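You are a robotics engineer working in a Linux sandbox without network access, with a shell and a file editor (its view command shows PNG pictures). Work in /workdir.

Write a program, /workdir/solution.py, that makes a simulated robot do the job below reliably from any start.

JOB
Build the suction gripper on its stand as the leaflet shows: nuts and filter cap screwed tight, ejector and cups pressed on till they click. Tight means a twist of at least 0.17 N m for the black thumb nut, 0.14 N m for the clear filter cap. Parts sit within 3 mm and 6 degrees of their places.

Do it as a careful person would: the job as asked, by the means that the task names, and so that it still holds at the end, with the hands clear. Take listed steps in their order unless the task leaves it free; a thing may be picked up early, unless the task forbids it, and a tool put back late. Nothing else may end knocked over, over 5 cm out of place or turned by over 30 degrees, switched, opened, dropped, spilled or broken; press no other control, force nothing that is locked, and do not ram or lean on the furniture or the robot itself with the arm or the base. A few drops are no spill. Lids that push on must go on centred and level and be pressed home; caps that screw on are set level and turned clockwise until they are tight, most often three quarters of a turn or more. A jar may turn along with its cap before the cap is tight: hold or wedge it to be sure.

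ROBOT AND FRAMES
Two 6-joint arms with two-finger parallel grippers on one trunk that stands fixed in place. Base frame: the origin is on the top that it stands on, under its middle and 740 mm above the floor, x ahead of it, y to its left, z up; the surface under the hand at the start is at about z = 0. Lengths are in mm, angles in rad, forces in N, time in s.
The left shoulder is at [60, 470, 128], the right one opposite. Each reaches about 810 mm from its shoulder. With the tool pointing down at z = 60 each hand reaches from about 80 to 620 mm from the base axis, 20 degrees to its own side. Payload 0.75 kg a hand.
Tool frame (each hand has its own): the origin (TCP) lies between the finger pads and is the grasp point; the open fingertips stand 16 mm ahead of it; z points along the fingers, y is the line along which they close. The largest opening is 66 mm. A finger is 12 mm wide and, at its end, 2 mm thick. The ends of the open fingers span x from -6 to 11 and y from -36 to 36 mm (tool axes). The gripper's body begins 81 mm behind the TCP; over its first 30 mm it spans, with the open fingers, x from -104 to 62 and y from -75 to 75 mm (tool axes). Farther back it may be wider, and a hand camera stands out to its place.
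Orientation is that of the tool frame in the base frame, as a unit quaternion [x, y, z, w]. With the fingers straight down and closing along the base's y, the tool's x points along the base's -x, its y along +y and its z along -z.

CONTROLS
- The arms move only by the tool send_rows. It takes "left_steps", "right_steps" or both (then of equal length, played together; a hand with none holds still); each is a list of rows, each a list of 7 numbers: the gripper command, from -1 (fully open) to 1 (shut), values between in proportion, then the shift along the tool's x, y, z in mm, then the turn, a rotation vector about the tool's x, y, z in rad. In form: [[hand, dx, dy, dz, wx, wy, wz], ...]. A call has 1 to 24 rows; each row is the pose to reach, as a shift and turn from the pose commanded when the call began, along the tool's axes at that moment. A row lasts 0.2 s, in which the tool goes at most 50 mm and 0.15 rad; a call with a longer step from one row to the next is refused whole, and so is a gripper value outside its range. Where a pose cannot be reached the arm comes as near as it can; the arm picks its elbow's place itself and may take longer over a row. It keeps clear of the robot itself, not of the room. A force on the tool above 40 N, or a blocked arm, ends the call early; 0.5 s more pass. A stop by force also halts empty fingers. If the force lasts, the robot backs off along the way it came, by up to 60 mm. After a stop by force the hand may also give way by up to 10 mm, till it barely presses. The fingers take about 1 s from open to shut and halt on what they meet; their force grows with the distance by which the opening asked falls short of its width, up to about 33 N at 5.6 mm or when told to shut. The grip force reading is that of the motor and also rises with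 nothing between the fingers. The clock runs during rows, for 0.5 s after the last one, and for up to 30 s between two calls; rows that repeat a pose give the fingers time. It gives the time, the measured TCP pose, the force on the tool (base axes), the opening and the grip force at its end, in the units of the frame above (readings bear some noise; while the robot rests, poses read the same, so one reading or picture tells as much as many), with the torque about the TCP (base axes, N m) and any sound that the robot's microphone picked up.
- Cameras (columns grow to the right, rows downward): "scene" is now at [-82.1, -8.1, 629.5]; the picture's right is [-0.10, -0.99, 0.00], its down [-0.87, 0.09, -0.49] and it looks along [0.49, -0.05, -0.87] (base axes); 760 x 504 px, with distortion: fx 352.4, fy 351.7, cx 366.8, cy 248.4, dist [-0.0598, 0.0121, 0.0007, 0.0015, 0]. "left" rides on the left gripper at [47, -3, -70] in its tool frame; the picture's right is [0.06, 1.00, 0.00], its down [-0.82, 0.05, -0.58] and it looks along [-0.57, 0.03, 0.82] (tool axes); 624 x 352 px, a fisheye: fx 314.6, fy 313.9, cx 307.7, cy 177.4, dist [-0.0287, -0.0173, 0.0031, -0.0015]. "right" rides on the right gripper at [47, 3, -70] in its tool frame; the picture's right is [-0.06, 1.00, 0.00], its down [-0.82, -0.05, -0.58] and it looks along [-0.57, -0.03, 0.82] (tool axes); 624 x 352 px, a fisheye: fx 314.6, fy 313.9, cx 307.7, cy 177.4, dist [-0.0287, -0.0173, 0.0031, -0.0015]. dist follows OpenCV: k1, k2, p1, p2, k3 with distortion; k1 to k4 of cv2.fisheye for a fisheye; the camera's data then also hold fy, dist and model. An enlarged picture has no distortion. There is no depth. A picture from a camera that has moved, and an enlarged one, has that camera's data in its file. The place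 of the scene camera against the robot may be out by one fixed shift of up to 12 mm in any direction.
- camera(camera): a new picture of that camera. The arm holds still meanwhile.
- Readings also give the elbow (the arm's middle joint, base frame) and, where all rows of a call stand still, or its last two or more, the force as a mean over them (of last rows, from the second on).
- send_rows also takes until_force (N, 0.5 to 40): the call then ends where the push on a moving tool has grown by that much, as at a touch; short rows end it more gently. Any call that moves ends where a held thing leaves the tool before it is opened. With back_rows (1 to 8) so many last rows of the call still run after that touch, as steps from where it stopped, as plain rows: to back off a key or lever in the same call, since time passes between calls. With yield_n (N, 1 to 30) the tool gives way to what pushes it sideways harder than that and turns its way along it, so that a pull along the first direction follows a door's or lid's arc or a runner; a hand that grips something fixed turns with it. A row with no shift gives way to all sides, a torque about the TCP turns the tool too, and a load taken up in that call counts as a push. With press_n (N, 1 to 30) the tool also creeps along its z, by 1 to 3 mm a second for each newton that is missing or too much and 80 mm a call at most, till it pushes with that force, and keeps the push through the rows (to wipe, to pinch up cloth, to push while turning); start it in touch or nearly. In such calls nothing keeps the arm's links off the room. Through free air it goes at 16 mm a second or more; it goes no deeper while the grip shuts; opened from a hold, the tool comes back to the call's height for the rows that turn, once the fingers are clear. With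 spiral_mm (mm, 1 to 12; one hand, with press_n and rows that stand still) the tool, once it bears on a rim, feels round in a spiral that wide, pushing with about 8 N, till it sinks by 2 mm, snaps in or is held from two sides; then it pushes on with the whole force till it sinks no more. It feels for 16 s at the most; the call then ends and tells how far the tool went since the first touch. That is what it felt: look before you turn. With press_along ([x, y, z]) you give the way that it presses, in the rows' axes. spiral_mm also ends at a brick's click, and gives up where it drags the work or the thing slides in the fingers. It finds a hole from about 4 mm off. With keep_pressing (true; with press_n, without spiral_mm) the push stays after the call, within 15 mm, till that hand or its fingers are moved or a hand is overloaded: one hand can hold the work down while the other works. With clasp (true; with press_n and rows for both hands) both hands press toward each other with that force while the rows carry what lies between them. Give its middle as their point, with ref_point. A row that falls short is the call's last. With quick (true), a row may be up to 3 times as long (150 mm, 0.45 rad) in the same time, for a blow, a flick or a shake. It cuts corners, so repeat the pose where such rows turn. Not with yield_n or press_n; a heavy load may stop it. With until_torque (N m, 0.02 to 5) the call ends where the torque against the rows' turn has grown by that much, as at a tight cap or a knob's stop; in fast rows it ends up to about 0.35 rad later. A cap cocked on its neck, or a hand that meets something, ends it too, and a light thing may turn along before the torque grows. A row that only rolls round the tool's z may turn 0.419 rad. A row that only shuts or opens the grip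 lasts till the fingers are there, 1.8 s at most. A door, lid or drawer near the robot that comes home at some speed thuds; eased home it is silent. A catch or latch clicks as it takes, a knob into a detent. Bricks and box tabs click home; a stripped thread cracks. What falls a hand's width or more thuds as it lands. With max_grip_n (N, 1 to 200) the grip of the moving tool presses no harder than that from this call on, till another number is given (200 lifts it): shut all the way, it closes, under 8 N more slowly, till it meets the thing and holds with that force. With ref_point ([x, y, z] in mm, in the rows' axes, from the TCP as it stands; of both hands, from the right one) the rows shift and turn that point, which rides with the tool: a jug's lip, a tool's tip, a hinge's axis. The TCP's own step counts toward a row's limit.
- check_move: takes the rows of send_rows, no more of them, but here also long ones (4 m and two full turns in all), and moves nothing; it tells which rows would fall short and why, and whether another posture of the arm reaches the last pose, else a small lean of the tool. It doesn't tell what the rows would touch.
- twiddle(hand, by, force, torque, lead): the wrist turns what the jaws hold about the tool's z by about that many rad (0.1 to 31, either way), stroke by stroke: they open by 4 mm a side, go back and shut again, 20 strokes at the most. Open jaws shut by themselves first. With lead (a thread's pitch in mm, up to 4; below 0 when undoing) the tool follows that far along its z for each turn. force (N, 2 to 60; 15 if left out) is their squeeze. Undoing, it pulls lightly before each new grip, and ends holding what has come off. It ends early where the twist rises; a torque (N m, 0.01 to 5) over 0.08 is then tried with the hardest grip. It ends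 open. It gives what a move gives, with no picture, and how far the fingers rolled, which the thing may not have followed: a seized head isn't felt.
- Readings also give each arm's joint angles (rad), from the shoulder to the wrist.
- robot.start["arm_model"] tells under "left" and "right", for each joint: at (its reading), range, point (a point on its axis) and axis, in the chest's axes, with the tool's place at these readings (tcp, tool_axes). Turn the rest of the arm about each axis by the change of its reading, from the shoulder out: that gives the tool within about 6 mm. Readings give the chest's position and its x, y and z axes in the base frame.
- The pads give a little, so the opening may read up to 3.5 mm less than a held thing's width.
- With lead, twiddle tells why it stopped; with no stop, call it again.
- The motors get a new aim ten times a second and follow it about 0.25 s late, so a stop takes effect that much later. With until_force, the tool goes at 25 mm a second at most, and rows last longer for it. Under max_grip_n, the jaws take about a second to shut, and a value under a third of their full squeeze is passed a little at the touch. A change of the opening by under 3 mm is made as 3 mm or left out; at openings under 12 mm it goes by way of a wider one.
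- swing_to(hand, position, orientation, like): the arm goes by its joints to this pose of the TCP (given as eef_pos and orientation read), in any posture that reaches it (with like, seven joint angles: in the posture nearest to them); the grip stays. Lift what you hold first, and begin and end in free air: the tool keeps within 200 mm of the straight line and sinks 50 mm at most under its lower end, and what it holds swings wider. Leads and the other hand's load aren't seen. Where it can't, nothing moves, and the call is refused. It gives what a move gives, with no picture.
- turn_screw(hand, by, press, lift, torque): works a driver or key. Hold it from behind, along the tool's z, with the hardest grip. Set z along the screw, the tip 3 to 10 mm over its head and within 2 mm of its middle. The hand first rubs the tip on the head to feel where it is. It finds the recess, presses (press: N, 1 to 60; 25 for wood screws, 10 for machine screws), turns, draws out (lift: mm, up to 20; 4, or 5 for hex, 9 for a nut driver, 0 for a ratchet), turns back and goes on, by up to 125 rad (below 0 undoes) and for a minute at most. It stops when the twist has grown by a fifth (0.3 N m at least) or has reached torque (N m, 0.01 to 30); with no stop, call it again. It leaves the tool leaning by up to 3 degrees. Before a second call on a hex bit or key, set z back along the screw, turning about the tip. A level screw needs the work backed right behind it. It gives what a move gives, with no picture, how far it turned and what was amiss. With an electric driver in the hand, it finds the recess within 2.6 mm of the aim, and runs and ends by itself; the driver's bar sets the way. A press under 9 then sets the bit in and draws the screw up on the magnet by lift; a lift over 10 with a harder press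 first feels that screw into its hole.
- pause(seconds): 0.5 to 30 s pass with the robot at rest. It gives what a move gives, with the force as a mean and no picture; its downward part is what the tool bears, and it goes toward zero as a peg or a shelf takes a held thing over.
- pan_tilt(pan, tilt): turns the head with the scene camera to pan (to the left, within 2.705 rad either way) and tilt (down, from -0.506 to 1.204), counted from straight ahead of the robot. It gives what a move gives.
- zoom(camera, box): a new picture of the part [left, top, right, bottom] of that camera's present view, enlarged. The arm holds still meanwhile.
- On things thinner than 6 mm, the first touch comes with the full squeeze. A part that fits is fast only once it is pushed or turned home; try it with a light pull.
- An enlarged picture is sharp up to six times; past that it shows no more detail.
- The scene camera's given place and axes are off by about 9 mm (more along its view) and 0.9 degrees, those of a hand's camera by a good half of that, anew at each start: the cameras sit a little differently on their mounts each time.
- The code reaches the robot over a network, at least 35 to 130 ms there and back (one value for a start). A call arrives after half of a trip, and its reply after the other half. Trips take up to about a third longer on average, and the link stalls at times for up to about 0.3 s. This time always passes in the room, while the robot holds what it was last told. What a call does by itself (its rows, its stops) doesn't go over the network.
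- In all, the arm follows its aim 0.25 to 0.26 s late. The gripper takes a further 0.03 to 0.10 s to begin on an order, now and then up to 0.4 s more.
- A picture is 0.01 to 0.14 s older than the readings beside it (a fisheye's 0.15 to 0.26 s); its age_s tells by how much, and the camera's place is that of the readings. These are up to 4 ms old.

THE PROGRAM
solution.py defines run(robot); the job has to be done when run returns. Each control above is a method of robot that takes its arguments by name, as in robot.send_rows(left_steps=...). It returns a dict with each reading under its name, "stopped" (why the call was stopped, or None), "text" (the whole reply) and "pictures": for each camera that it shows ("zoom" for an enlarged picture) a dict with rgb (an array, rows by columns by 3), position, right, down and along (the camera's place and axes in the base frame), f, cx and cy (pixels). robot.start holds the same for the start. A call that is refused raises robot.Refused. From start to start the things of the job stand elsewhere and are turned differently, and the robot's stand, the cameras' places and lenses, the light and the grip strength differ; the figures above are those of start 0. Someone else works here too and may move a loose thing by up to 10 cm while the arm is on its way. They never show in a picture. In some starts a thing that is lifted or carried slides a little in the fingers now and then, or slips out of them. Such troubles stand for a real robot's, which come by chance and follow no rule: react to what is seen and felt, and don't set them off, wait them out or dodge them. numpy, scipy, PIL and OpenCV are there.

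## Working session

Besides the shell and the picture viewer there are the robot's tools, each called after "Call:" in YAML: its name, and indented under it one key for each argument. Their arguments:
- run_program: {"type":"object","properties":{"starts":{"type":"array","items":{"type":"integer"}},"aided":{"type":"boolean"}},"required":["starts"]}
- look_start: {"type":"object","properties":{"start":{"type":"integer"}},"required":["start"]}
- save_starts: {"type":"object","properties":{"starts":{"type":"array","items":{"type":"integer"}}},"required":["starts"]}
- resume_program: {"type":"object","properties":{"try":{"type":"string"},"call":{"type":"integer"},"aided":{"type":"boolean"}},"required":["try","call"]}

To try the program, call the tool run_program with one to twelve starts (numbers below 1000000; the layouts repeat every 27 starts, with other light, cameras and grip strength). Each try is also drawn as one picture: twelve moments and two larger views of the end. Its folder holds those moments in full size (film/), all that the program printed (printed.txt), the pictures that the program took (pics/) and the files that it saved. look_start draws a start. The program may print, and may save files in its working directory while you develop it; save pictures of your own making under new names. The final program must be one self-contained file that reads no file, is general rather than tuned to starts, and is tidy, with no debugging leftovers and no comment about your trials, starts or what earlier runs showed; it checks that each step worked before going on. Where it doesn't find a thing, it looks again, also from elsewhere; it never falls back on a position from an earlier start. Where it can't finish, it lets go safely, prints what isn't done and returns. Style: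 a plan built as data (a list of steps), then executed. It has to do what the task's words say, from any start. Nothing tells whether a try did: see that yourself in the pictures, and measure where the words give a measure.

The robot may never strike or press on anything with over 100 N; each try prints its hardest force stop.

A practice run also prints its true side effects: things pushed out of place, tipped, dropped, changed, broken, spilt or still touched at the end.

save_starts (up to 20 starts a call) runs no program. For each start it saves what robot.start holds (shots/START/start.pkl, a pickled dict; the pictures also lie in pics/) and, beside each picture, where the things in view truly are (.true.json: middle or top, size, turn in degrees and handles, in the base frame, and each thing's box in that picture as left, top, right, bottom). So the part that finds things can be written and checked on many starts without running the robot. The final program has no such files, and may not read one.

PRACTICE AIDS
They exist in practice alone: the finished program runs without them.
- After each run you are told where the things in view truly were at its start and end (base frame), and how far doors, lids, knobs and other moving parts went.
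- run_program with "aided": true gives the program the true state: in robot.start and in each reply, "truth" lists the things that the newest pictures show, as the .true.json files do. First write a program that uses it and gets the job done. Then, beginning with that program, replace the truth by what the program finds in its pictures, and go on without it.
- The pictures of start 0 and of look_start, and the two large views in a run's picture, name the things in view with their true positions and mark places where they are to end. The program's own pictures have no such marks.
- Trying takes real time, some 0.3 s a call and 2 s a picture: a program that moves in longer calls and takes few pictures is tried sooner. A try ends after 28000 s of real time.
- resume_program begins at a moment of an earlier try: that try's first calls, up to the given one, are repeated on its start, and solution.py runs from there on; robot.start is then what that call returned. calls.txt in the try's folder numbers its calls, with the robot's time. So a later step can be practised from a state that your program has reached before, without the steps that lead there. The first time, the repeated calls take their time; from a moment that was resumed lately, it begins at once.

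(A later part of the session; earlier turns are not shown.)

```bash
cd /workdir; cat src/60_plan.py
```

```text
# ---------------------------------------------------------------- the steps

# A seat: the part, its place in the manifold's frame, its height over that place at the first touch, the greatest
# height at which it has entered, the hardest push that it may need, whether it clicks, and the twist that it needs.
Seat = collections.namedtuple("Seat", "part place depth entered push clicks twist", defaults=[3.0, 0, False, 0.0])
SEATS = {
    "manifold": [Seat("manifold", (0, 0, 0), 15)],
    "plunger": [Seat("plunger", (x, y, 8), 12) for x, y in PLUNGER_PLACES],
    "keeper": [Seat("keeper", (-43, 0, 23), 40)],
    "nut": [Seat("nut", (x, y, 31), 15, 10.5, twist=0.17) for x, y in STUD_PLACES],
    "filter": [Seat("filter", (*BOSS_PLACE, 28), 12, 6.0, 32)],
    "cap": [Seat("cap", (*BOSS_PLACE, 20), 30, 9.0, twist=0.14)],
    "ejector": [Seat("ejector", (59, 0, 12), 8, 10.0, 36, True)],
    "cup": [Seat("cup", (x, y, 54), 9, 10.0, 36, True) for x, y in sorted(PLUNGER_PLACES)]}
FOOTPRINT = (135, 60)
ASIDES = ((0, 0), (0, 0), (1, 0), (-1, 0), (0, 1), (0, -1))
TOLERANCE, PRESSING_LEAN, TWIST_RESERVE = 3.0, 4 * DEGREE, 0.11
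ATTEMPTS, STROKES = 8, 16


class Builder(Cell):
    """The steps of the leaflet."""

    def __init__(self, robot):
        super().__init__(robot)
        self.seated, self.done = {}, set()

    def base(self):
        """The thing that the next part goes on."""
        return self.seated.get(SEATS["manifold"][0]) or self.bench.named("stand")[0]

    def pose_of(self, seat):
        base = self.base()
        return base.pose @ shift(*seat.place) @ shift(z=STAND_TOP * (base.kind.name == "stand"))

    def miss(self, seat, part):
        """Shift and turn from the seat to the part."""
        return gap(part.pose, part.kind.like(self.pose_of(seat), part.pose))

    def in_the_way(self, things):
        back = inverse(self.base().pose)
        return [thing for thing in things if (np.abs(apply(back, thing.skin)[:, :2]) < FOOTPRINT).all(1).any()]

    def guesses(self, seat):
        """How a part may sit in its seat, if it has slipped out of the fingers there."""
        if seat is None or seat in self.seated:
            return []
        return [Thing(KINDS[seat.part], raised(self.pose_of(seat), seat.depth * share)) for share in (0, 0.4, 0.8)]

    def prepare(self):
        """Map the bench and learn the arms' errors."""
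        self.survey()
        for arm in reversed(self.arms):
            self.calibrate(arm)
        if not self.bench.named("stand"):
            self.search(KINDS["stand"])
        self.base().fitted = True

    def clear_stand(self):
        """Set aside the small parts that lie where the assembly will cover them."""
        for _ in range(2 * ATTEMPTS):
            moves = []
            for thing in self.in_the_way(thing for thing in self.bench.things if thing.kind.small):
                seat = SEATS[thing.kind.name][0]
                moves.append(first_move(self.bench, self.arms, thing, self.pose_of(seat), seat.depth, self.failures,
                                        direct=False, relays=True))
            move = min(moves, key=lambda move: move.cost, default=None)
            if move is None or np.isinf(move.cost):
                return
            if self.pick(move):
                self.set_down(move.arm, move.destination)

    def put(self, seat):
        """Bring a part to its seat, by way of the bench if it has to be turned or passed to the other hand."""
        for _ in range(ATTEMPTS):
            if not self.bench.loose(seat.part):
                self.search(KINDS[seat.part], self.guesses(seat))
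            things = self.in_the_way(self.bench.loose(seat.part)) or self.bench.loose(seat.part)
            move = best_move(self.bench, self.arms, things, self.pose_of(seat), seat.depth, self.failures)
            if self.pick(move):
                if move.final:
                    return self.insert(move.arm, seat, move.destination)
                self.set_down(move.arm, move.destination)
        raise Trouble(f"the {seat.part} didn't get to its seat")

    def insert(self, arm, seat, planned):
        """Lower the held part into its seat and push it home; if it catches, lift it and try again a little aside."""
        part = arm.part
        self.travel(arm, raised(planned @ inverse(arm.hold), seat.depth + 30))
        for attempt, aside in enumerate(ASIDES):
            heights = (seat.depth + 10, seat.depth + 5)[attempt > 0:]
            self.line_up(arm, self.pose_of(seat) @ shift(*aside), [self.base()], heights)
            if self.enter(arm, seat) and (not seat.push or self.push_home(arm, seat)):
                return self.release(arm, seat)
            arm.glide(raised(arm.pose(), seat.depth + 12 - self.miss(seat, part)[2]))
        raise Trouble(f"the {seat.part} doesn't go into its seat")

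    def sight(self, arm, seat):
        """Look at the held part. Returns how far it is beside its seat, how far above it, and how much it leans."""
        view = arm.look(CLOSE)
        self.localise(arm, view, [self.base()])
        self.measure(arm, view)
        miss = self.miss(seat, arm.part)
        note('  seen', seat.part, deg6(miss), true(arm.part, self.base()))  #DEV
        return norm(miss[:2]), miss[2], norm(miss[3:5])

    def enter(self, arm, seat):
        """Lower the held part, feeling round wherever it is held up. Returns whether it has entered its seat."""
        for _ in range(4):
            arm.lower(self.miss(seat, arm.part)[2])
            beside, above, lean = self.sight(arm, seat)
            if above < seat.entered or not arm.feel_round():
                break
        straight = lean < PRESSING_LEAN or not seat.push
        return arm.clicked or (beside < TOLERANCE and -2 * TOLERANCE < above < seat.entered and straight)

    def push_home(self, arm, seat):
        """Push the held part harder and harder, unless it slides off. Returns whether it has gone home."""
        start = arm.pose()
        arm.set_opening(0, max_grip_n=FULL_GRIP)
        arm.call("pause", seconds=0.5)
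        for force in range(8, seat.push + 1, 4):
            moved = gap(arm.pose(), start)
            if arm.clicked or norm(moved[:2]) > 5 or -moved[2] > seat.depth + 4:
                break
            arm.press(force)
        arm.press(0)
        if arm.clicked:
            return True
        beside, above, _ = self.sight(arm, seat)
        return not seat.clicks and beside < TOLERANCE and abs(above) < TOLERANCE + 1

    def release(self, arm, seat):
        """Let go of the part and see that it stays in its seat."""
        part = arm.part
        self.let_go(arm, HOVER)
        view = arm.look(CLOSE)
        self.localise(arm, view, [self.base()])
        home = part.kind.like(self.pose_of(seat), part.pose)
        part.pose = raised(home, np.clip(self.miss(seat, part)[2], 0, seat.entered) * (not seat.push))
        turn = 40 / part.shape.radius
        seen = self.refind(view, part, [(1, 1, 2, turn, turn, turn), (2, 2, 4, 2 * turn, 2 * turn, turn)])
        miss = self.miss(seat, part)
        note('  seated', seat.part, deg6(miss), true(part, self.base()))  #DEV
        if not (seat.push or (seen and norm(miss[:2]) < TOLERANCE and miss[2] < seat.entered + 1)):
            raise Trouble(f"the {seat.part} didn't stay in its seat")
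        part.pose, part.fitted, self.seated[seat] = raised(home, miss[2] * (seat.twist > 0)), True, part

    def tighten(self, seat):
        """Screw a part down, stroke by stroke, till the wrist bears a good deal more than the twist that it needs."""
        part, hold = self.seated[seat], HOLDS[seat.part][0]
        grasp = frame(FINGERS_DOWN, np.add(hold.point, UP * (hold.depth + 2)))
        arm, first, last = best_stroke(self.bench.relief([part]), self.arms, self.pose_of(seat) @ grasp, hold.width)
        wanted, arm.grip = seat.twist + TWIST_RESERVE, grip_for(hold.width + 9)
        self.travel(arm, raised(rolled(arm, part.pose @ grasp, first), 45))
        self.localise(arm, arm.look(WIDE), [self.base()])
        for _ in range(STROKES):
            self.close_round(arm, seat, rolled(arm, part.pose @ grasp, first), hold.width)
            twist = arm.screw(last, wanted)
            arm.set_opening(hold.width + 9)
            view = arm.look(CLOSE)
            self.localise(arm, view, [self.base()])
            self.refind(view, part, [(1, 1, 3, 1, 1, 1)])
            height = float(np.clip(self.miss(seat, part)[2], 0, seat.entered))
            note('  height', self.miss(seat, part)[2], true(part, self.base()))  #DEV
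            part.pose = raised(self.pose_of(seat), height)
            if twist > seat.twist and height > TOLERANCE + 1:
                arm.unscrew(first, last)
            elif twist >= wanted:
                return self.withdraw(arm)
            elif twist > seat.twist:
                wanted = max(wanted - 0.03, seat.twist + 0.04)
            arm.roll(first - arm.aim[5])
            self.localise(arm, arm.look(CLOSE), [self.base()])
        raise Trouble(f"the {seat.part} doesn't get tight")

    def close_round(self, arm, seat, tool, width):
        """Shut the fingers on the part in this seat, from this tool pose; if it is gone, it has to be put again."""
        note('  off', deg6(gap(arm.pose(), tool)))  #DEV
        if norm(gap(arm.pose(), tool) * [1, 1, 0.8, 40, 40, 0]) > 3.5:
            for height in (22, 12):
                arm.settle(raised(tool, height))
                self.localise(arm, arm.look(CLOSE), [self.base()])
            arm.glide(tool, 4)
        arm.set_opening(0, max_grip_n=FULL_GRIP)
        if arm.opening < width - 8:
            self.seated.pop(seat).lost = True
            self.done = {step for step in self.done if step.seat != seat}
        if abs(arm.opening - width + 1) > 2.5:
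            arm.set_opening(width + 9)
            raise Trouble(f"the fingers didn't close on the {seat.part} as they should")

    def clear_hands(self):
        for arm in self.arms:
            self.withdraw(arm)
            self.park(arm)


# ---------------------------------------------------------------- the plan

Step = collections.namedtuple("Step", "words action seat", defaults=[None])
PLAN = [
    Step("map the bench", Builder.prepare),
    Step("clear the stand", Builder.clear_stand),
    Step("set the manifold on the stand", Builder.put, SEATS["manifold"][0]),
    *[Step(f"put in plunger {k}", Builder.put, seat) for k, seat in enumerate(SEATS["plunger"], 1)],
    Step("lay on the keeper plate", Builder.put, SEATS["keeper"][0]),
    *[Step(f"set on nut {k}", Builder.put, seat) for k, seat in enumerate(SEATS["nut"], 1)],
    *[Step(f"screw nut {k} tight", Builder.tighten, seat) for k, seat in enumerate(SEATS["nut"], 1)],
    Step("put on the filter", Builder.put, SEATS["filter"][0]),
    Step("set on the filter cap", Builder.put, SEATS["cap"][0]),
    Step("screw the filter cap tight", Builder.tighten, SEATS["cap"][0]),
    Step("press in the ejector", Builder.put, SEATS["ejector"][0]),
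    *[Step(f"press on cup {k}", Builder.put, seat) for k, seat in enumerate(SEATS["cup"], 1)],
    Step("take the hands clear", Builder.clear_hands),
]


def run(robot):
    """Always take the first step that isn't done; after trouble, put things in order before going on."""
    builder, setbacks, troubled = Builder(robot), collections.Counter(), False
    resume(builder)  #DEV
    while left := [step for step in PLAN if step not in builder.done]:
        step = left[0]
        if setbacks[step] == ATTEMPTS:
            builder.stand_down()
            print("Not done:", "; ".join(step.words for step in left))
            return
        try:
            if troubled:
                builder.recover(builder.guesses(step.seat))
            checkpoint(builder, PLAN.index(step)); note('STEP', PLAN.index(step), step.words)  #DEV
            step.action(builder, *([step.seat] if step.seat else []))
            builder.done.add(step)
            troubled = False
        except (Trouble, robot.Refused, ValueError) as trouble:
            print(f"{step.words}: {trouble}")
            note('TROUBLE', trouble, '' if isinstance(trouble, Trouble) else _tb.format_exc())  #DEV
            setbacks[step] += 1
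            troubled = True
    print("The suction gripper is built.")
```

```bash
cd /workdir; cat src/00_head.py src/10_geometry.py src/40_arm.py
```

```text
"""Builds the suction gripper on its stand, as its leaflet shows.

The head camera surveys the bench and the hand cameras correct the arms' readings. Each part is found by fitting
its drawing to the pictures, stood up if it lies, measured in the fingers, lined up by sight and then pushed or
screwed home. PLAN, at the end, lists the steps; each is checked before the next one begins.
"""
import collections
import contextlib
import functools
import itertools

import cv2
import numpy as np
from scipy.linalg import block_diag
from scipy.spatial import ConvexHull
from scipy.spatial.transform import Rotation

DEGREE = np.pi / 180
# ---------------------------------------------------------------- rigid motions

UP = np.array([0.0, 0.0, 1.0])


def rot(vector):
    return cv2.Rodrigues(np.asarray(vector, float))[0]


def rot_x(angle):
    return rot([angle, 0.0, 0.0])


def rot_y(angle):
    return rot([0.0, angle, 0.0])


def rot_z(angle):
    return rot([0.0, 0.0, angle])


def turn_of(matrix):
    return Rotation.from_matrix(matrix[:3, :3]).as_rotvec()


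def frame(turn=None, place=(0.0, 0.0, 0.0)):
    pose = np.eye(4)
    if turn is not None:
        pose[:3, :3] = turn
    pose[:3, 3] = place
    return pose


def shift(x=0.0, y=0.0, z=0.0):
    return frame(None, (x, y, z))


def raised(poses, height):
    return shift(z=height) @ poses


def inverse(pose):
    return frame(pose[:3, :3].T, -pose[:3, :3].T @ pose[:3, 3])


def apply(pose, points):
    return np.asarray(points, float) @ pose[:3, :3].T + pose[:3, 3]


def nudged(pose, step):
    """The pose after a small shift and turn along its own axes."""
    return pose @ frame(rot(step[3:]), step[:3])


def offset(pose, origin):
    """Shift and turn from origin to pose, along the axes of origin."""
    relative = inverse(origin) @ pose
    return np.r_[relative[:3, 3], turn_of(relative)]


def gap(pose, origin):
    """Shift and turn from origin to pose, along the base's axes."""
    return np.r_[pose[:3, 3] - origin[:3, 3], turn_of(pose[:3, :3] @ origin[:3, :3].T)]


def unit(vectors):
    vectors = np.asarray(vectors, float)
    return vectors / np.maximum(np.linalg.norm(vectors, axis=-1, keepdims=True), 1e-9)


def norm(vector):
    return float(np.linalg.norm(vector))


def wrap(angle):
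    return (angle + np.pi) % (2 * np.pi) - np.pi


def angle_between(a, b):
    return float(np.arccos(np.clip(unit(a) @ unit(b), -1, 1)))


def swing(a, b):
    """The shortest turn that takes direction a to direction b."""
    axis = np.cross(a, b)
    if norm(axis) < 1e-9:
        axis = np.cross(a, [0.6, 0.8, 0.01])
    return rot(unit(axis) * angle_between(a, b))


def heading(vector):
    return float(np.arctan2(vector[1], vector[0]))
# ---------------------------------------------------------------- arms

UPPER_ARM, UPPER_ARM_BEND = np.hypot(59.55, 300), np.arctan2(59.55, 300)
FOREARM, WRIST_TO_TCP = 300.0, 199.75
WIDEST = 66.0
SHOULDERS = {"left": np.array([60.0, 470.0, 128.0]), "right": np.array([60.0, -470.0, 128.0])}
READING_SIGNS = {"left": np.array([-1, 1, 1, -1, 1, -1]), "right": np.ones(6)}
JOINTS_LOW = np.array([-2.9, -1.6, 0.3, -2.2, 0.25, -2.9])
JOINTS_HIGH = np.array([2.9, 1.12, 2.8, 2.2, 2.08, 2.9])
LAG_LOW = np.array([-10, -32, -26, -10, -12, -13]) / 1000
LAG_HIGH = np.array([10, 14, 14, 10, 12, 13]) / 1000
SLACK = np.array([19, 44, 38, 17, 16, 18]) / 1000
DEAD_BAND = np.array([10, 24, 17, 7, 6, 7]) / 1000
JOINT_STIFFNESS = np.array([88, 245, 235, 57, 78, 10])
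FINGERS_DOWN = np.diag([-1.0, 1.0, -1.0])
WIDE, CLOSE = 0.096, 0.212
STEP, LIGHT_PUSH = 4.5, 5.0


def arm_layout(shoulder, joints):
    """Tool poses, elbows and wrists for rows of joint angles."""
    waist, upper, lower = joints[:, :1], joints[:, 1:2] + UPPER_ARM_BEND, joints[:, 1:2] + joints[:, 2:3]
    outward = np.c_[np.cos(waist), np.sin(waist), 0 * waist]
    elbows = shoulder + UPPER_ARM * (np.sin(upper) * outward + np.cos(upper) * UP)
    wrists = elbows + FOREARM * (np.sin(lower) * outward + np.cos(lower) * UP)
    turns = Rotation.from_euler("ZY", np.c_[waist, lower - np.pi / 2]) * Rotation.from_euler("XYX", joints[:, 3:])
    poses = np.tile(np.eye(4), (len(joints), 1, 1))
    poses[:, :3, :3] = turns.as_matrix() @ rot_y(np.pi / 2)
    poses[:, :3, 3] = wrists + WRIST_TO_TCP * poses[:, :3, 2]
    return poses, elbows, wrists


def arm_angles(shoulder, poses):
    """Joint angles, elbow up, for rows of tool poses; a pose out of reach gives a straight elbow."""
    x, y, z = (poses[:, :3, 3] - WRIST_TO_TCP * poses[:, :3, 2] - shoulder).T
    span, lean, waist = np.sqrt(x * x + y * y + z * z), np.arctan2(np.hypot(x, y), z), np.arctan2(y, x)
    upper, lower = (np.arccos(np.clip((a * a + span * span - b * b) / (2 * a * span), -1, 1))
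                    for a, b in ((UPPER_ARM, FOREARM), (FOREARM, UPPER_ARM)))
    forearm = Rotation.from_euler("ZY", np.c_[waist, lean + lower - np.pi / 2]).as_matrix()
    m = forearm.transpose(0, 2, 1) @ poses[:, :3, :3] @ rot_y(-np.pi / 2)
    return np.c_[waist, lean - upper - UPPER_ARM_BEND, upper + lower + UPPER_ARM_BEND,
                 np.arctan2(m[:, 1, 0], -m[:, 2, 0]), np.arccos(np.clip(m[:, 0, 0], -1, 1)),
                 np.arctan2(m[:, 0, 1], m[:, 0, 2])]


def in_range(joints):
    return ((joints > JOINTS_LOW) & (joints < JOINTS_HIGH)).all(-1)


def grip_for(width):
    return float(np.clip(1 - 2 * width / WIDEST, -1, 1))


class Trouble(Exception):
    """Something didn't go as expected."""


class Arm:
    """One arm: its readings, its commanded joints, and what the cameras have taught about its errors."""

    def __init__(self, robot, name):
        self.robot, self.name, self.shoulder = robot, name, SHOULDERS[name]
        self.read(robot.start)
        self.aim, self.grip, self.back, self.bearing = self.joints, -1.0, SLACK, SLACK
        self.stated_mount = inverse(self.stated(self.joints)) @ camera_pose(robot.start["pictures"][name])
        self.mount, self.balance = self.stated_mount, np.ones(3)
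        self.errors = np.zeros(14)
        self.doubt = np.diag(np.array([0.035, 0.015, 0.015, 0.06, 0.06, 0.06, 0.003, 0.003,
                                       1.0, 1.0, 1.0, 0.008, 0.008, 0.008]) ** 2)
        self.fix, self.taught_at = np.eye(4), np.zeros(6)
        self.part, self.hold, self.sketch, self.sketched_at, self.clicked = None, None, None, 0.0, False

    @property
    def laden(self):
        return self.part is not None and not self.part.kind.small

    def read(self, reply):
        joints = np.delete(reply[self.name + "_joint angles"], 2) * READING_SIGNS[self.name]
        self.read_pose(frame(self.stated(joints)[:3, :3], reply[self.name + "_eef_pos"]))
        self.opening = reply[self.name + "_grip_width"]
        self.wrench = np.r_[reply[self.name + "_wrist_force"], reply[self.name + "_torque"]]

    def read_pose(self, pose):
        self.joints = arm_angles(self.shoulder, pose[None])[0]

    def stated(self, joints):
        """The tool pose as the robot states it."""
        return arm_layout(self.shoulder, joints[None])[0][0]

    @staticmethod
    def bending(joints, errors):
        """True minus read joint angles: fixed offsets, and a sag that grows with the reach."""
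        reach = np.sin(joints[:, 1:2] + UPPER_ARM_BEND) + np.sin(joints[:, 1:2] + joints[:, 2:3]) - 1.4
        return errors[:6] + reach * np.r_[0, errors[6:8], 0, 0, 0]

    def layout(self, joints, errors=None):
        """True tool poses, elbows and wrists for rows of read joint angles."""
        errors = self.errors if errors is None else errors
        poses, elbows, wrists = arm_layout(self.shoulder, joints + self.bending(joints, errors))
        return self.fix @ poses @ nudged(np.eye(4), errors[8:]), elbows, wrists

    def pose(self, joints=None):
        return self.layout((self.joints if joints is None else joints)[None])[0][0]

    def solve(self, poses):
        """The joint readings at which the tool truly stands at these poses."""
        flanges = inverse(self.fix) @ np.reshape(poses, (-1, 4, 4)) @ inverse(nudged(np.eye(4), self.errors[8:]))
        joints = arm_angles(self.shoulder, flanges)
        return (joints - self.bending(joints, self.errors)).reshape(np.shape(poses)[:-2] + (6,))

    def camera_doubt(self):
        """How the camera's pose depends on the errors, and its covariance along its own axes."""
        nudges = self.errors + 1e-5 * np.eye(len(self.errors))
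        camera = self.pose() @ self.mount
        slopes = np.array([offset(self.layout(self.joints[None], e)[0][0] @ self.mount, camera) for e in nudges]).T
        slopes /= 1e-5
        play = 4.0 if self.laden else 1.0
        return slopes, slopes @ self.doubt @ slopes.T + np.linalg.inv(stiffness([1.0] * 3 + [0.25] * 3)) * play

    def learn(self, camera, information):
        """Take in where a picture has shown the camera to be."""
        slopes, spread = self.camera_doubt()
        gain = self.doubt @ slopes.T @ np.linalg.inv(spread)
        if not self.laden and np.abs(self.joints - self.taught_at).max() > 0.2:
            self.taught_at = self.joints
            self.errors = self.errors + gain @ offset(camera, self.pose() @ self.mount)
            self.doubt = self.doubt - gain @ (spread - np.linalg.inv(information)) @ gain.T
        self.fix = camera @ inverse(self.pose() @ self.mount)

    def call(self, control, **arguments):
        opening = self.opening
        reply = getattr(self.robot, control)(**arguments)
        self.read(reply)
        self.clicked |= any(sound in reply.get("heard", "") for sound in ("click", "snap"))
        if reply["stopped"]:
            self.aim = self.joints
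        gone = "left the tool" in (reply["stopped"] or "") or self.opening < min(opening / 2, 6)
        if self.part and gone and not self.clicked:
            part, self.part = self.part, None
            part.lost = True
            raise Trouble(f"the {part.kind.name} slipped out of the fingers")
        return reply

    def follow(self, path, **options):
        """Command these joint angles row by row. Returns the last reply."""
        rows = []
        for before, after in zip([self.aim, *path], path):
            step = offset(self.stated(after), self.stated(before))
            rows += list(np.linspace(before, after, int(max(norm(step[:3]) / 46, norm(step[3:]) / 0.145)) + 2)[1:])
        for first in range(0, len(rows), 24):
            stretch, origin = np.array(rows[first:first + 24]), self.stated(self.aim)
            steps = [[self.grip, *offset(pose, origin).tolist()] for pose in arm_layout(self.shoulder, stretch)[0]]
            reply = self.call("send_rows", **{self.name + "_steps": steps}, **options)
            if reply["stopped"]:
                break
            self.aim = self.joints + np.clip(stretch[-1] - self.joints, LAG_LOW, LAG_HIGH)
        return reply

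    def sweep(self, corners, pace):
        """Rows along straight stretches in joint space that ease in and out; pace is in mm a row."""
        corners = np.array([self.aim, *corners])
        fine = np.vstack([np.linspace(a, b, 40, endpoint=False) for a, b in zip(corners, corners[1:])] + [corners[-1]])
        poses = arm_layout(self.shoulder, fine)[0]
        turns = Rotation.from_matrix(poses[1:, :3, :3] @ poses[:-1, :3, :3].transpose(0, 2, 1)).magnitude()
        lengths = np.max([np.linalg.norm(np.diff(poses[:, :3, 3], axis=0), axis=1) / pace, turns / 0.14], 0)
        way = np.r_[0, np.cumsum(lengths + 1e-9)]
        count = int(way[-1]) + 2
        steps = np.minimum(np.minimum(np.arange(count) + 1, np.arange(count, 0, -1)) / 2, 1)
        marks = np.cumsum(steps) / steps.sum() * way[-1]
        return list(np.array([np.interp(marks, way, column) for column in fine.T]).T)

    def line(self, start, end):
        """Joint angles along a straight line between two true poses."""
        move = gap(end, start)
        shares = np.linspace(0, 1, int(norm(move[:3]) / 15) + 2)[1:]
        return self.solve([frame(rot(move[3:] * s) @ start[:3, :3], start[:3, 3] + move[:3] * s) for s in shares])

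    def come_down(self, corners, pace):
        """Sweep along these joint angles, and end with every joint bearing against its friction as self.back says."""
        rows, self.bearing = self.sweep([*corners[:-1], corners[-1] + self.back], pace), self.back
        return self.follow([*rows, *(corners[-1] + self.back * share for share in (0.8, 0.55, 0.3, 0.1, 0))])

    def bear_for(self, pose):
        """Let each joint bear the way that it turns when the tool sinks on this pose."""
        rise = self.solve(raised(pose, 12)) - self.solve(pose)
        self.back = np.where(np.abs(rise) > 0.003, np.sign(rise), [1, -1, -1, 1, 1, 1]) * np.maximum(np.abs(rise), SLACK)

    def settle(self, pose, within=0.9):
        """Come down again and again on a true pose, correcting the command, till the tool stands there."""
        for gain in (1.0, 0.7, 0.5):
            if norm(gap(self.pose(), pose) * [1, 1, 0.25, 30, 30, 15]) < within:
                break
            self.come_down([self.aim + gain * (self.solve(pose) - self.joints)], 15)
            note('   settle', deg6(gap(self.pose(), pose)))  #DEV

    def glide(self, pose, pace=6, **options):
        """Go straight to a true pose; the command of a joint that has to turn round first crosses its dead band."""
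        path = self.line(self.pose(), pose)
        ways = path[-1] - self.joints
        turning = (ways * self.bearing > 0) & (np.abs(ways) > 0.006)
        lag = self.aim - self.joints + turning * np.sign(ways) * DEAD_BAND
        self.bearing = np.where(turning, -self.bearing, self.bearing)
        rows = self.sweep([self.joints + lag, *(path + lag)], pace)
        return self.follow([*rows, rows[-1]], **options)

    def slopes(self):
        """How the tool shifts and turns with each joint."""
        return np.array([gap(self.pose(self.joints + 1e-5 * row), self.pose()) / 1e-5 for row in np.eye(6)])

    def lead(self, wrench):
        """How far the joints' commands have to lead for the tool to press with this force and torque."""
        return self.slopes() @ (wrench / [1000, 1000, 1000, 1, 1, 1]) / JOINT_STIFFNESS

    def lower(self, way):
        """Go straight down by about this way, step by step, till the tool is held up; then take the load off."""
        top, lag = self.pose(), self.aim - self.joints
        for asked in np.arange(1, way / STEP + 4) * STEP:
            before, aim = self.pose()[2, 3], self.solve(raised(top, -asked)) + lag
            self.follow([(self.aim + aim) / 2, aim, aim])
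            note('   lower', asked, deg6(gap(self.pose(), top)), self.wrench[:3])  #DEV
            if before - self.pose()[2, 3] < STEP / 3 or top[2, 3] - self.pose()[2, 3] > way + STEP:
                break
        self.follow([self.joints + lag] * 2)

    def feel_round(self):
        """Bear down lightly and lead the tool round in a spiral, by the wrist alone. Returns whether it sank."""
        height, lag = self.pose()[2, 3], self.aim - self.joints
        centre = self.aim + self.lead(np.r_[-LIGHT_PUSH * UP, 0, 0, 0])
        sway, turns = np.linalg.pinv(self.slopes()[3:, [0, 1, 5]])[:2], np.linspace(0, 2, 21)
        for radius in (1, 3, 5):
            spiral = (radius + turns)[:, None] * np.c_[np.cos(2 * np.pi * turns), np.sin(2 * np.pi * turns)]
            self.follow([centre, *(centre + np.pad(spiral @ sway, ((0, 0), (3, 0)))), centre, centre])
            note('   circle', self.part.kind.name, radius, self.pose()[2, 3] - height, self.wrench[:3])  #DEV
            if self.pose()[2, 3] < height - 2:
                self.follow([self.joints + lag] * 2)
                return True
        return False

    def press(self, force):
        """Lead the command of each joint on, till the tool bears straight down with this force and no other."""
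        pose = self.pose()  #DEV
        lead = self.lead(self.wrench - np.r_[force * UP, 0, 0, 0])
        self.follow([self.aim + share * lead for share in (0.3, 0.6, 0.8, 1, 1, 1, 1)])
        note('   press', force, self.wrench[:3], deg6(gap(self.pose(), pose)), self.opening, 'SNAP' * self.clicked)  #DEV

    def roll(self, angle, pace=0.4, rest=0, **options):
        """Turn the last joint alone, by so many rad a row, and stand still for so many rows."""
        marks = [*np.linspace(0, angle, int(abs(angle) / pace) + 2)[1:], *[angle] * rest]
        self.aim = self.aim + np.eye(6)[5] * angle
        steps = [[self.grip, 0, 0, 0, 0, 0, float(mark)] for mark in marks]
        return self.call("send_rows", **{self.name + "_steps": steps}, **options)

    def screw(self, last, torque):
        """Turn the last joint on to this angle; where it stalls, turn on bit by bit till it bears this torque.

        Returns the torque that it bore in the end.
        """
        reply, twists = self.roll(last - self.aim[5], 0.3, until_torque=0.1), [0.0] * 3
        while reply["stopped"] and len(twists) < 20 and np.mean(twists[-3:]) < torque and self.aim[5] < JOINTS_HIGH[5]:
            self.roll(0.05, rest=3)
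            twists.append(self.wrench[5])
        note('  stroke', self.joints[5], self.opening, np.array(twists[3:]) * 100)  #DEV
        return float(np.mean(twists[-3:]))

    def unscrew(self, first, last):
        """Turn what is between the open fingers back by one stroke."""
        opening = self.opening
        self.roll(last - self.aim[5])
        self.set_opening(0)
        self.roll(first - self.aim[5], 0.3)
        self.set_opening(opening)

    def set_opening(self, width, **options):
        self.grip = grip_for(width)
        return self.follow([self.aim] * 2, **options)

    def take(self, thing, point, across):
        """Note that the pads have closed on this point of the thing, and have squared it to them."""
        hold = inverse(self.pose()) @ thing.pose
        point, squaring = apply(hold, point), frame(swing(hold[:3, :3] @ across, [0, 1, 0]))
        self.hold = shift(point[0], 0, point[2]) @ squaring @ shift(*-point) @ hold
        self.part, self.sketch, self.clicked, thing.origin = thing, None, False, thing.pose

    def look(self, trim):
        """An enlarged picture from the hand's camera, with this share cut off at either side."""
        height, width = self.robot.start["pictures"][self.name]["rgb"].shape[:2]
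        box = [round(trim * width), 0, round((1 - trim) * width), height]
        picture = self.robot.zoom(camera=self.name, box=box)["pictures"]["zoom"]
        self.read_pose(camera_pose(picture) @ inverse(self.stated_mount))
        view = View(picture, self.pose() @ self.mount, self.balance)
        view.riders = [Body(hand_shape(round(self.opening)), inverse(self.mount))]
        if self.part:
            self.part.pose = self.pose() @ self.hold
        return view

    def calibrate(self):
        """Find the camera's colour cast, and its place on the hand from where it sees the open fingers."""
        self.balance = np.ones(3)
        self.balance = self.look(WIDE).white_balance()
        view = self.look(WIDE)
        view.pose, view.riders = self.stated_mount, []
        fingers = Body(hand_shape(round(self.opening)), np.eye(4))
        result, _ = locate(view, [fingers], view, stiffness((5.5, 5.5, 5.5, 0.5, 0.5, 0.5)))
        note('mount', self.name, result, deg6(gap(view.pose, self.stated_mount)), self.balance)  #DEV
        if result > GOOD_SCORE:
            self.mount = view.pose
        return result > GOOD_SCORE
```

```bash
cd /workdir; cat src/50_cell.py src/dev.py
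```

```text
# ---------------------------------------------------------------- looking and handling

HEAD_TILT = 1.15
PARKS = {"left": (380, 430, 250), "right": (380, -400, 250)}
VANTAGES = {"left": ((250, 250, 130, 0), (250, 120, 140, -60), (250, 60, 140, -120)),
            "right": ((250, -300, 130, 0), (250, -120, 140, 60), (230, -60, 130, 120))}


class Cell:
    """The robot at its bench: what it knows, and the skills that the steps are made of."""

    def __init__(self, robot):
        self.robot, self.bench = robot, Bench()
        self.arms = [Arm(robot, name) for name in SHOULDERS]
        self.head, self.failures, self.last_place = None, [], SHARED_SPOT

    def travel(self, arm, pose):
        """Bring the tool to a true pose by a clear way; the other arm makes room first."""
        for other in self.arms:
            if other is not arm and self.off_park(other) > 60:
                self.park(other)
        self.move(arm, pose)

    def move(self, arm, pose):
        if norm(gap(pose, arm.pose()) * [1, 1, 1, 100, 100, 100]) > 120:
            arm.fix = np.eye(4)
        cost, corners = route(self.bench.relief([arm.part]), arm, pose)
        arm.bear_for(raised(pose, -25))
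        reply = arm.come_down(corners, 28 if arm.part else 40)
        note('  move', arm.name, 'cost', cost, pose[:3, 3].round(), deg6(gap(arm.pose(), pose)))  #DEV
        if reply["stopped"] or norm(arm.pose()[:3, 3] - pose[:3, 3]) > 30:
            raise Trouble(f"the {arm.name} arm fell short: {reply['stopped']}")

    def park(self, arm):
        self.move(arm, frame(FINGERS_DOWN, PARKS[arm.name]))

    @staticmethod
    def off_park(arm):
        return norm(arm.pose()[:3, 3] - PARKS[arm.name])

    def head_picture(self):
        """The whole bench, stitched from enlargements of the head camera's view."""
        lens = self.robot.start["pictures"]["scene"]
        size = np.array(lens["rgb"].shape[1::-1])
        tile = np.round(0.68 * lens["f"] * size / size[0])
        pictures = []
        for middle in itertools.product((-0.53, 0.05, 0.62), (-0.31, -0.02, 0.26)):
            corner = np.clip(np.round([lens["cx"], lens["cy"]] + lens["f"] * np.array(middle) - tile / 2), 0, size - tile)
            box = np.r_[corner, corner + tile].astype(int).tolist()
            pictures.append(self.robot.zoom(camera="scene", box=box)["pictures"]["zoom"])
        return stitched(pictures)

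    def survey(self, hints=()):
        """Park the arms and bring the map up to date with the head camera; hints are things that may be there."""
        bench = self.bench
        for arm in self.arms:
            if self.off_park(arm) > 30:
                self.park(arm)
        if self.head is None:
            self.robot.pan_tilt(pan=0.0, tilt=HEAD_TILT)
            view = self.first_sight(self.head_picture())
        else:
            view = View(self.head_picture(), *self.head)
        bench.update(view, hints)
        note('survey', [(t.kind.name, round(t.score, 2), t.middle.round().tolist()) for t in bench.things if not t.fitted])  #DEV
        show(view, bench.bodies(), 'survey')  #DEV
        return view

    def first_sight(self, picture):
        """Find where the head camera truly is, from the arms' bases and the large things on the bench."""
        bench, bases = self.bench, self.bench.fixtures[:2]
        balance = View(picture, np.eye(4)).white_balance()
        view = View(picture, camera_pose(picture), balance)
        locate(view, bases, view, stiffness((11, 11, 14, 0.7, 0.7, 0.7)))
        bench.trace(view)
        bench.find(view, [kind for kind in KINDS.values() if not kind.small])
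        for reaches in ((6, 4, 2), (4, 2)):
            free = {body: tied(body, (20, 20, 0.05, 0.02, 0.02, 3)) for body in bench.landmarks()}
            fit([view], bench.landmarks() + bases, free | {view: stiffness((12, 12, 12, 1, 1, 1))}, reaches=reaches)
        bench.trace(view)
        bench.fixtures += [Body(KEEPER_REST, raised(keeper.pose, -keeper.kind.lift)) for keeper in bench.named("keeper")]
        for stand in bench.named("stand"):
            stand.fitted = True
        self.head = view.pose, balance
        return view

    def calibrate(self, arm):
        """Learn the arm's errors from pictures of the bench taken in several postures."""
        arm.grip, mounted, sightings = -1.0, False, 0
        for x, y, z, yaw in VANTAGES[arm.name]:
            self.travel(arm, frame(rot_z(yaw * DEGREE) @ FINGERS_DOWN, (x, y, z)))
            mounted = mounted or arm.calibrate()
            sightings += mounted and self.localise(arm, arm.look(WIDE))
        if sightings < 2:
            raise Trouble(f"the {arm.name} hand's camera couldn't be placed")

    def localise(self, arm, view, anchors=()):
        """Correct the arm's pose by the large things in the picture, above all by the anchors."""
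        others, fingers, fix = self.bench.bodies([arm.part]), view.riders, arm.fix
        guess = view.pose  #DEV
        arm.fix = np.eye(4)
        view.pose = arm.pose() @ arm.mount
        if arm.part:
            view.riders = [*fingers, Body(arm.part.shape, inverse(arm.mount) @ arm.hold)]
        loose = [body for body in self.bench.landmarks() if body in others and body not in anchors
                 and view.holds(view.project(apply(body.pose, body.shape.dots)), -60).mean() > 0.1]
        result = 0.0
        if loose or anchors:
            information = np.linalg.inv(arm.camera_doubt()[1])
            result, information = locate(view, [*anchors, *loose], view, information, others, loose)
        note('  localise', result, ''.join(b.kind.name[0] for b in (*anchors, *loose)), deg6(gap(view.pose @ inverse(arm.mount), arm.pose())))  #DEV
        if result > FAIR_SCORE:
            arm.learn(view.pose, information)
        else:
            arm.fix = fix
        view.pose, view.riders = arm.pose() @ arm.mount, fingers
        if arm.part:
            arm.part.pose = arm.pose() @ arm.hold
        return result > FAIR_SCORE

    def refind(self, view, thing, spreads, axes=np.eye(3)):
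        """Fit a thing that is about where it is thought to be. Returns whether it is there."""
        start = thing.pose
        thing.score = pursue(view, thing, spreads, axes, self.bench.bodies(), FAIR_SCORE)
        thing.pose = thing.kind.like(thing.pose, start) if thing.score > POOR_SCORE else start
        note('  refind', thing.kind.name, _DEV['tries'], np.r_[thing.middle - apply(start, thing.shape.middle), deg6(gap(thing.pose, start))[3:]], true(thing))  #DEV
        show(view, [b for b in self.bench.bodies() if b is thing or norm(b.middle - thing.middle) < 200], thing.kind.name)  #DEV
        return thing.score > POOR_SCORE

    def spot(self, view, thing):
        """Find a loose thing again; where it isn't clearly as it was, try all the ways in which it may rest."""
        turn, start = 140 / thing.shape.radius, thing.pose
        self.refind(view, thing, [(2.5, 2.5, 0.8, turn / 8, turn / 8, turn), (6, 6, 1.2, turn / 8, turn / 8, 2 * turn)])
        for rare in (False, True):
            if thing.score < (FAIR_SCORE if rare else GOOD_SCORE):
                known, reach = self.bench.bodies([thing]), thing.shape.radius + 30
                for rival in self.bench.candidates(view, thing.kind, known, thing.middle, reach, rare):
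                    if rival.score > max(thing.score + 0.06, FAIR_SCORE):
                        note('  rival', rival.score, rival.middle - thing.middle, angle_between(rival.pose[:3, 2], thing.pose[:3, 2]), true(rival))  #DEV
                        thing.pose, thing.score = thing.kind.like(rival.pose, start), rival.score
        if thing.score < POOR_SCORE:
            thing.lost = True
            raise Trouble(f"the {thing.kind.name} isn't where it was")

    def measure(self, arm, view):
        """Find how the part sits in the fingers: follow its sketch, or else fit its drawing and sketch it anew."""
        part, tool, turn = arm.part, arm.pose(), 40 / arm.part.shape.radius
        spreads = [(1.2, 0.4, 1.2, turn / 3, turn, turn / 3), (3, 0.4, 3, turn / 3, 2 * turn, turn / 3),
                   (4, 0.6, 4, turn / 2, 8 * turn, turn / 2)]
        if arm.sketch and abs(arm.opening - arm.sketched_at) < 1.5:
            trace, best = Body(arm.sketch, part.pose), arm.sketch.score
            unmoved = score(view, trace)
            result = pursue(view, trace, spreads, tool[:3, :3], (), 0.88 * best)
            if result > 0.72 * best:
                was = part.pose  #DEV
                if result > unmoved + 0.05 * best:
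                    part.pose, arm.hold = trace.pose, inverse(tool) @ trace.pose
                note('  follow', part.kind.name, unmoved / best, np.array(_DEV['tries']) / best * 100, deg6(gap(part.pose, was)) if part.pose is not was else '', arm.opening)  #DEV
                show(view, [b for b in self.bench.bodies() if norm(b.middle - part.middle) < 200], 'held')  #DEV
                return
            note('  sketch lost', unmoved / best, np.array(_DEV['tries']) / best * 100)  #DEV
        self.refind(view, part, spreads, tool[:3, :3])
        arm.hold, arm.sketch, arm.sketched_at = inverse(tool) @ part.pose, Sketch(view, part), arm.opening

    def pick(self, move):
        """Take the thing as planned. Returns False, with nothing taken, if it lies otherwise than was thought."""
        arm, thing = move.arm, move.thing
        note(' plan', arm.name, thing.kind.name, move.cost, thing.middle.round(), 'final' if move.final else move.destination[:3, 3].round(), 'w', move.hold.width, 'tilts', [round(np.degrees(np.arccos(-(p @ move.grip)[2, 2].clip(-1, 1)))) for p in (thing.pose, move.destination)])  #DEV
        if np.isinf(move.cost):
            thing.lost = True
            raise Trouble(f"there is no way to get hold of the {thing.kind.name}")
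        planned = thing.pose @ move.grip
        opening = best_opening(self.bench.relief([thing]), planned, move.hold.width)
        arm.grip = grip_for(opening)
        self.travel(arm, raised(planned, HOVER))
        height = min(thing.skin[:, 2].max() - planned[2, 3] + 25, 42)
        for attempt in range(4):
            view = arm.look(CLOSE if attempt else WIDE)
            if not attempt:
                self.localise(arm, view)
            self.spot(view, thing)
            tool = thing.pose @ move.grip
            if norm(gap(tool, planned) * [1, 1, 1, 30, 30, 30]) > 6 + 3 * attempt:
                return False
            if attempt and norm(gap(tool, arm.pose())[:2]) < 1.5:
                break
            arm.settle(raised(tool, height), within=1.0)
        arm.glide(tool)
        note('  at grip', deg6(gap(arm.pose(), tool)))  #DEV
        reply = arm.set_opening(0, max_grip_n=thing.kind.squeeze)
        note('  shut', arm.opening, reply[arm.name + '_grip_force'], deg6(gap(arm.pose(), tool)))  #DEV
        if not move.hold.width - 8 < arm.opening < move.hold.width + 4:
            self.failures.append(planned)
            arm.set_opening(opening)
            raise Trouble(f"the fingers didn't close on the {thing.kind.name} as they should")
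        arm.take(thing, move.hold.point, move.grip[:3, 1])
        self.measure(arm, arm.look(CLOSE))
        arm.glide(raised(arm.pose(), HOVER), 12)
        return True

    def let_go(self, arm, rise):
        """Open the fingers as far as there is room, and rise."""
        part, arm.part = arm.part, None
        part.pose = arm.pose() @ arm.hold
        arm.set_opening(best_opening(self.bench.relief([part]), arm.pose(), arm.opening + 1.5))
        arm.glide(raised(arm.pose(), rise), 10)

    def set_down(self, arm, destination):
        """Put the held part on the bench at this pose, and see how it has come to rest."""
        part = arm.part
        self.travel(arm, raised(destination @ inverse(arm.hold), 35))
        self.localise(arm, arm.look(WIDE))
        self.measure(arm, arm.look(CLOSE))
        arm.settle(raised(part.kind.like(destination, part.pose) @ inverse(arm.hold), 8), within=2.0)
        arm.lower((arm.pose() @ arm.hold)[2, 3] - destination[2, 3])
        self.let_go(arm, HOVER)
        part.pose = frame(part.kind.like(destination, part.pose)[:3, :3], np.r_[part.pose[:2, 3], destination[2, 3]])
        self.spot(arm.look(CLOSE), part)

    def put_aside(self, arm):
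        """Put the held part back, or down on a bare place if that suits the hand better."""
        part, relief = arm.part, self.bench.relief([arm.part])
        spins = [frame(rot_z(2 * np.pi * k / part.kind.folds)) for k in range(part.kind.folds)]
        poses = np.array([part.origin] + [pose @ spin for pose in relay_poses(self.bench, relief, part.kind)
                                          for spin in spins if part.kind.small])
        costs = tool_costs(relief, [arm], poses @ inverse(arm.hold), np.full(len(poses), arm.opening))[0]
        self.set_down(arm, poses[costs.argmin()])

    def withdraw(self, arm):
        """Rise straight up till the hand is clear of the work; empty fingers open a little first."""
        if arm.pose()[2, 3] < 130:
            if not arm.part and arm.grip > grip_for(arm.opening - 3):
                arm.set_opening(arm.opening + 12)
            pose = arm.pose()
            rises = [rise for rise in (155 - pose[2, 3], 45, 25) if in_range(arm.solve(raised(pose, rise)))]
            if rises:
                arm.glide(raised(pose, rises[0]), 12)

    def recover(self, hints=()):
        """Empty the hands, and look at the whole bench again."""
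        self.last_place = max(self.arms, key=self.off_park).pose()[:2, 3]
        for arm in self.arms:
            self.withdraw(arm)
            if arm.part:
                self.put_aside(arm)
        self.survey(hints)

    def stand_down(self):
        """Empty the hands and park them; a part for which no place is found is set down where it is."""
        with contextlib.suppress(Trouble, self.robot.Refused, ValueError):
            self.recover()
        for arm in self.arms:
            with contextlib.suppress(Trouble, self.robot.Refused):
                if arm.part:
                    arm.lower(arm.part.skin[:, 2].min())
                    self.let_go(arm, HOVER)

    def search(self, kind, hints=()):
        """Look for a thing of this kind with the hand cameras, beginning where the last trouble was."""
        bench, relief = self.bench, self.bench.relief()
        spots = [spot for spot in level_grid((260, 0, 0), 480, 160).reshape(-1, 3) if bench.inset(spot) > 0]
        for spot in sorted(spots, key=lambda spot: norm(spot[:2] - self.last_place)):
            yaws = np.arange(0, 360, 30) * DEGREE
            tools = np.array([frame(rot_z(yaw) @ FINGERS_DOWN, spot + rot_z(yaw) @ (-70, 0, 130)) for yaw in yaws])
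            costs = tool_costs(relief, self.arms, tools, np.full(len(tools), 52.0), headroom=0) + np.cos(yaws) / 2
            side, best = np.unravel_index(costs.argmin(), costs.shape)
            if np.isfinite(costs.min()):
                arm = self.arms[side]
                arm.grip = -1.0
                self.travel(arm, tools[best])
                view = arm.look(WIDE)
                self.localise(arm, view)
                bench.add_hinted(view, hints)
                bench.find(view, [kind], middle=spot, reach=200)
                show(view, bench.bodies(), 'search')  #DEV
                if bench.loose(kind.name):
                    return
        raise Trouble(f"no {kind.name} is to be seen")

    def line_up(self, arm, seat, anchors, heights):
        """Bring the held part straight over its seat, at each of these heights in turn."""
        part = arm.part
        for attempt in range(len(heights) + 3):
            view = arm.look(CLOSE)
            self.localise(arm, view, anchors)
            self.measure(arm, view)
            home = part.kind.like(seat, part.pose)
            miss = gap(part.pose, home)
            note('  line up', deg6(miss), true(part, anchors[0]))  #DEV
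            if attempt >= len(heights) and norm(miss * np.r_[1, 1, 0, [part.shape.radius / 2] * 3]) < 1.1:
                break
            arm.settle(raised(home @ inverse(arm.hold), heights[min(attempt, len(heights) - 1)]))
# ---- development harness
import pickle as _pickle, time as _time, traceback as _tb, os as _os, json as _json
cv2.setNumThreads(1)
np.set_printoptions(linewidth=220, suppress=True, precision=1)
class Recorder:
    def __init__(s, robot):
        s._r = robot; s.start = robot.start; s.Refused = robot.Refused; s.n = 0; s.t = 0; s.truth = None
        s._f = open('rec.pkl', 'wb'); _pickle.dump(robot.start, s._f)
    def __getattr__(s, name):
        def call(**kw):
            s.n += 1
            r = getattr(s._r, name)(**kw); s.t = r.get('time', s.t); s.truth = r.get('truth', s.truth)
            d = dict(r); d['pictures'] = {k: {a: b for a, b in v.items() if a != 'rgb'} for k, v in r['pictures'].items()}
            _pickle.dump((s.n, name, kw, d), s._f); s._f.flush()
            if r.get('stopped'): note('STOPPED', name, r['stopped'])
            extra = [l for l in r['text'].split('\n') if l and not l.startswith(('time', 'left_', 'right_', 'chest', 'head', 'left joints', 'right joints'))]
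            if extra and name not in ('zoom', 'camera'): note('TEXT', name, ' / '.join(extra)[:600])
            return r
        return call
_DEV = {}
def note(*a):
    if 'log' not in _DEV: _DEV['log'] = open('log.txt', 'w')
    R = _DEV.get('robot')
    print('[%d %.0fs c%.0f]' % (R.n, R.t, _time.process_time()) if R else '', *[('%.2f' % x if isinstance(x, (float, np.floating)) else x) for x in a], file=_DEV['log'], flush=True)
def show(view, bodies, tag):
    im = np.clip(view.rgb[:, :, ::-1], 0, 255).astype(np.uint8).copy()
    for b in bodies:
        P, uv, n, pt = view.edges(b, bodies, 9.0)
        if not len(P): continue
        pl, st = view.steps_across(uv, n, 3); ok = ((np.abs(pl) < 1.2) & (st > 0)).any(1)
        for u, o in zip(uv, ok): cv2.circle(im, tuple((u * 16).astype(int)), 16, (0, 255, 0) if o else (255, 0, 255), -1, cv2.LINE_AA, 4)
    _os.makedirs('dbg', exist_ok=True); n = _DEV['robot'].n
    cv2.putText(im, '%d %s' % (n, tag), (5, 22), 0, 0.7, (0, 255, 255), 2)
    cv2.imwrite('dbg/%04d_%s.jpg' % (n, tag.replace(' ', '_')), im)
    with open('views.pkl', 'ab') as f: _pickle.dump((n, tag, view.pose, [(r.pose) for r in view.riders], [(b.kind.name, b.pose) for b in bodies if isinstance(b, Thing)]), f)
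def _plain(a): return {k: (v.__dict__ if isinstance(v, Sketch) else v) for k, v in a.__dict__.items() if k not in ('robot', 'part')}
def deg6(g): return np.asarray(g) * [1, 1, 1, 57.3, 57.3, 57.3]
def checkpoint(builder, number):
    B = builder.bench; R = _DEV['robot']
    st = dict(step=number, call=R.n, time=R.t, pictures={k: v for k, v in R.start['pictures'].items()} if number == 0 else None, head=builder.head, low=B.low, high=B.high,
              rests=[b.pose for b in B.fixtures[3:]], things=[(t.kind.name, t.pose, t.fitted, t.score) for t in B.things],
              seated=[(tuple(s)[:2], B.things.index(t)) for s, t in builder.seated.items() if t in B.things],
              arms=[_plain(a) for a in builder.arms])
    if _DEV.get('pictures') and st['pictures'] is None and not _DEV.get('saved'): st['pictures'] = _DEV['pictures']
    _DEV['saved'] = True
    with open('states.pkl', 'ab') as f: _pickle.dump(st, f)
def resume(builder):
    _DEV['builder'] = builder
    if not _RESUME: return 0
    run, step = _RESUME; f = open('/workdir/runs/%s/states.pkl' % run, 'rb'); S = []
    while True:
        try: S.append(_pickle.load(f))
        except EOFError: break
    st = [s for s in S if s['step'] == step][0]; B = builder.bench
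    _DEV['robot'].n = st['call']
    builder.head, B.low, B.high = st['head'], st['low'], st['high']
    B.fixtures += [Body(KEEPER_REST, p) for p in st['rests']]
    for n, p, fitted, sc in st['things']:
        t = Thing(KINDS[n], p); t.fitted, t.score = fitted, sc; B.things.append(t)
    seats = [s.seat for s in PLAN if s.seat]; builder.done = set(PLAN[:step])
    for (name, place), k in st['seated']:
        builder.seated[min((s for s in seats if s.part == name), key=lambda s: norm(np.subtract(s.place, place)))] = B.things[k]
    for a, d in zip(builder.arms, st['arms']):
        a.__dict__.update(d); a.sketch = None; was = a.joints; a.read(_DEV['now']); a.aim = a.joints
        note('resumed', a.name, deg6(gap(a.pose(), a.pose(was))))
    return step
_run = run
def run(robot):
    _DEV['robot'] = R = Recorder(robot)
    if _RESUME:
        _DEV['now'] = robot.start
        _DEV['pictures'] = _pickle.load(open('/workdir/runs/%s/states.pkl' % _RESUME[0], 'rb'))['pictures']
        R.start = _pickle.load(open('/workdir/runs/%s/rec.pkl' % _RESUME[0], 'rb')); R.start['pictures'] = _DEV['pictures']
    try: _run(R)
    except Exception: note(_tb.format_exc()); print(_tb.format_exc()[-150:])
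def _snapshot(builder, arm):
    B = builder.bench
    return dict(call=_DEV['robot'].n, arm=arm.name, head=builder.head, low=B.low, high=B.high, rests=[b.pose for b in B.fixtures[3:]],
                things=[(t.kind.name, t.pose, t.fitted, t.score) for t in B.things], held=B.things.index(arm.part) if arm.part in B.things else None,
                arms=[_plain(a) for a in builder.arms])
_look = Arm.look
def _look_and_dump(arm, trim):
    view = _look(arm, trim)
    if 'builder' in _DEV:
        with open('looks.pkl', 'ab') as f: _pickle.dump(_snapshot(_DEV['builder'], arm), f)
    return view
Arm.look = _look_and_dump
def true(thing, base=None):
    """the true middle less the believed one (against the base's, if given), and the true tilt"""
    T = _DEV['robot'].truth or []
    def near(t):
        c = [x for x in T if t.kind.name in x['name'].split() and 'holder' not in x['name'] and not (t.kind.name == 'filter' and 'cap' in x['name'])]
        return min(c, key=lambda x: norm(x['centre'] - t.middle)) if c else None
    x = near(thing)
    if x is None: return ''
    d = x['centre'] - thing.middle
    if base is not None:
        b = near(base) or _DEV.get(base.kind.name)
        if b is None: return ''
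        _DEV[base.kind.name] = b; d = d - (b['centre'] - base.middle) * [1, 1, 0]
    return 'TRUE%+.1f,%+.1f,%+.1f/t%d~%d' % (*d, x['tilt'], np.degrees(np.arccos(np.clip(thing.pose[2, 2], -1, 1))))
```

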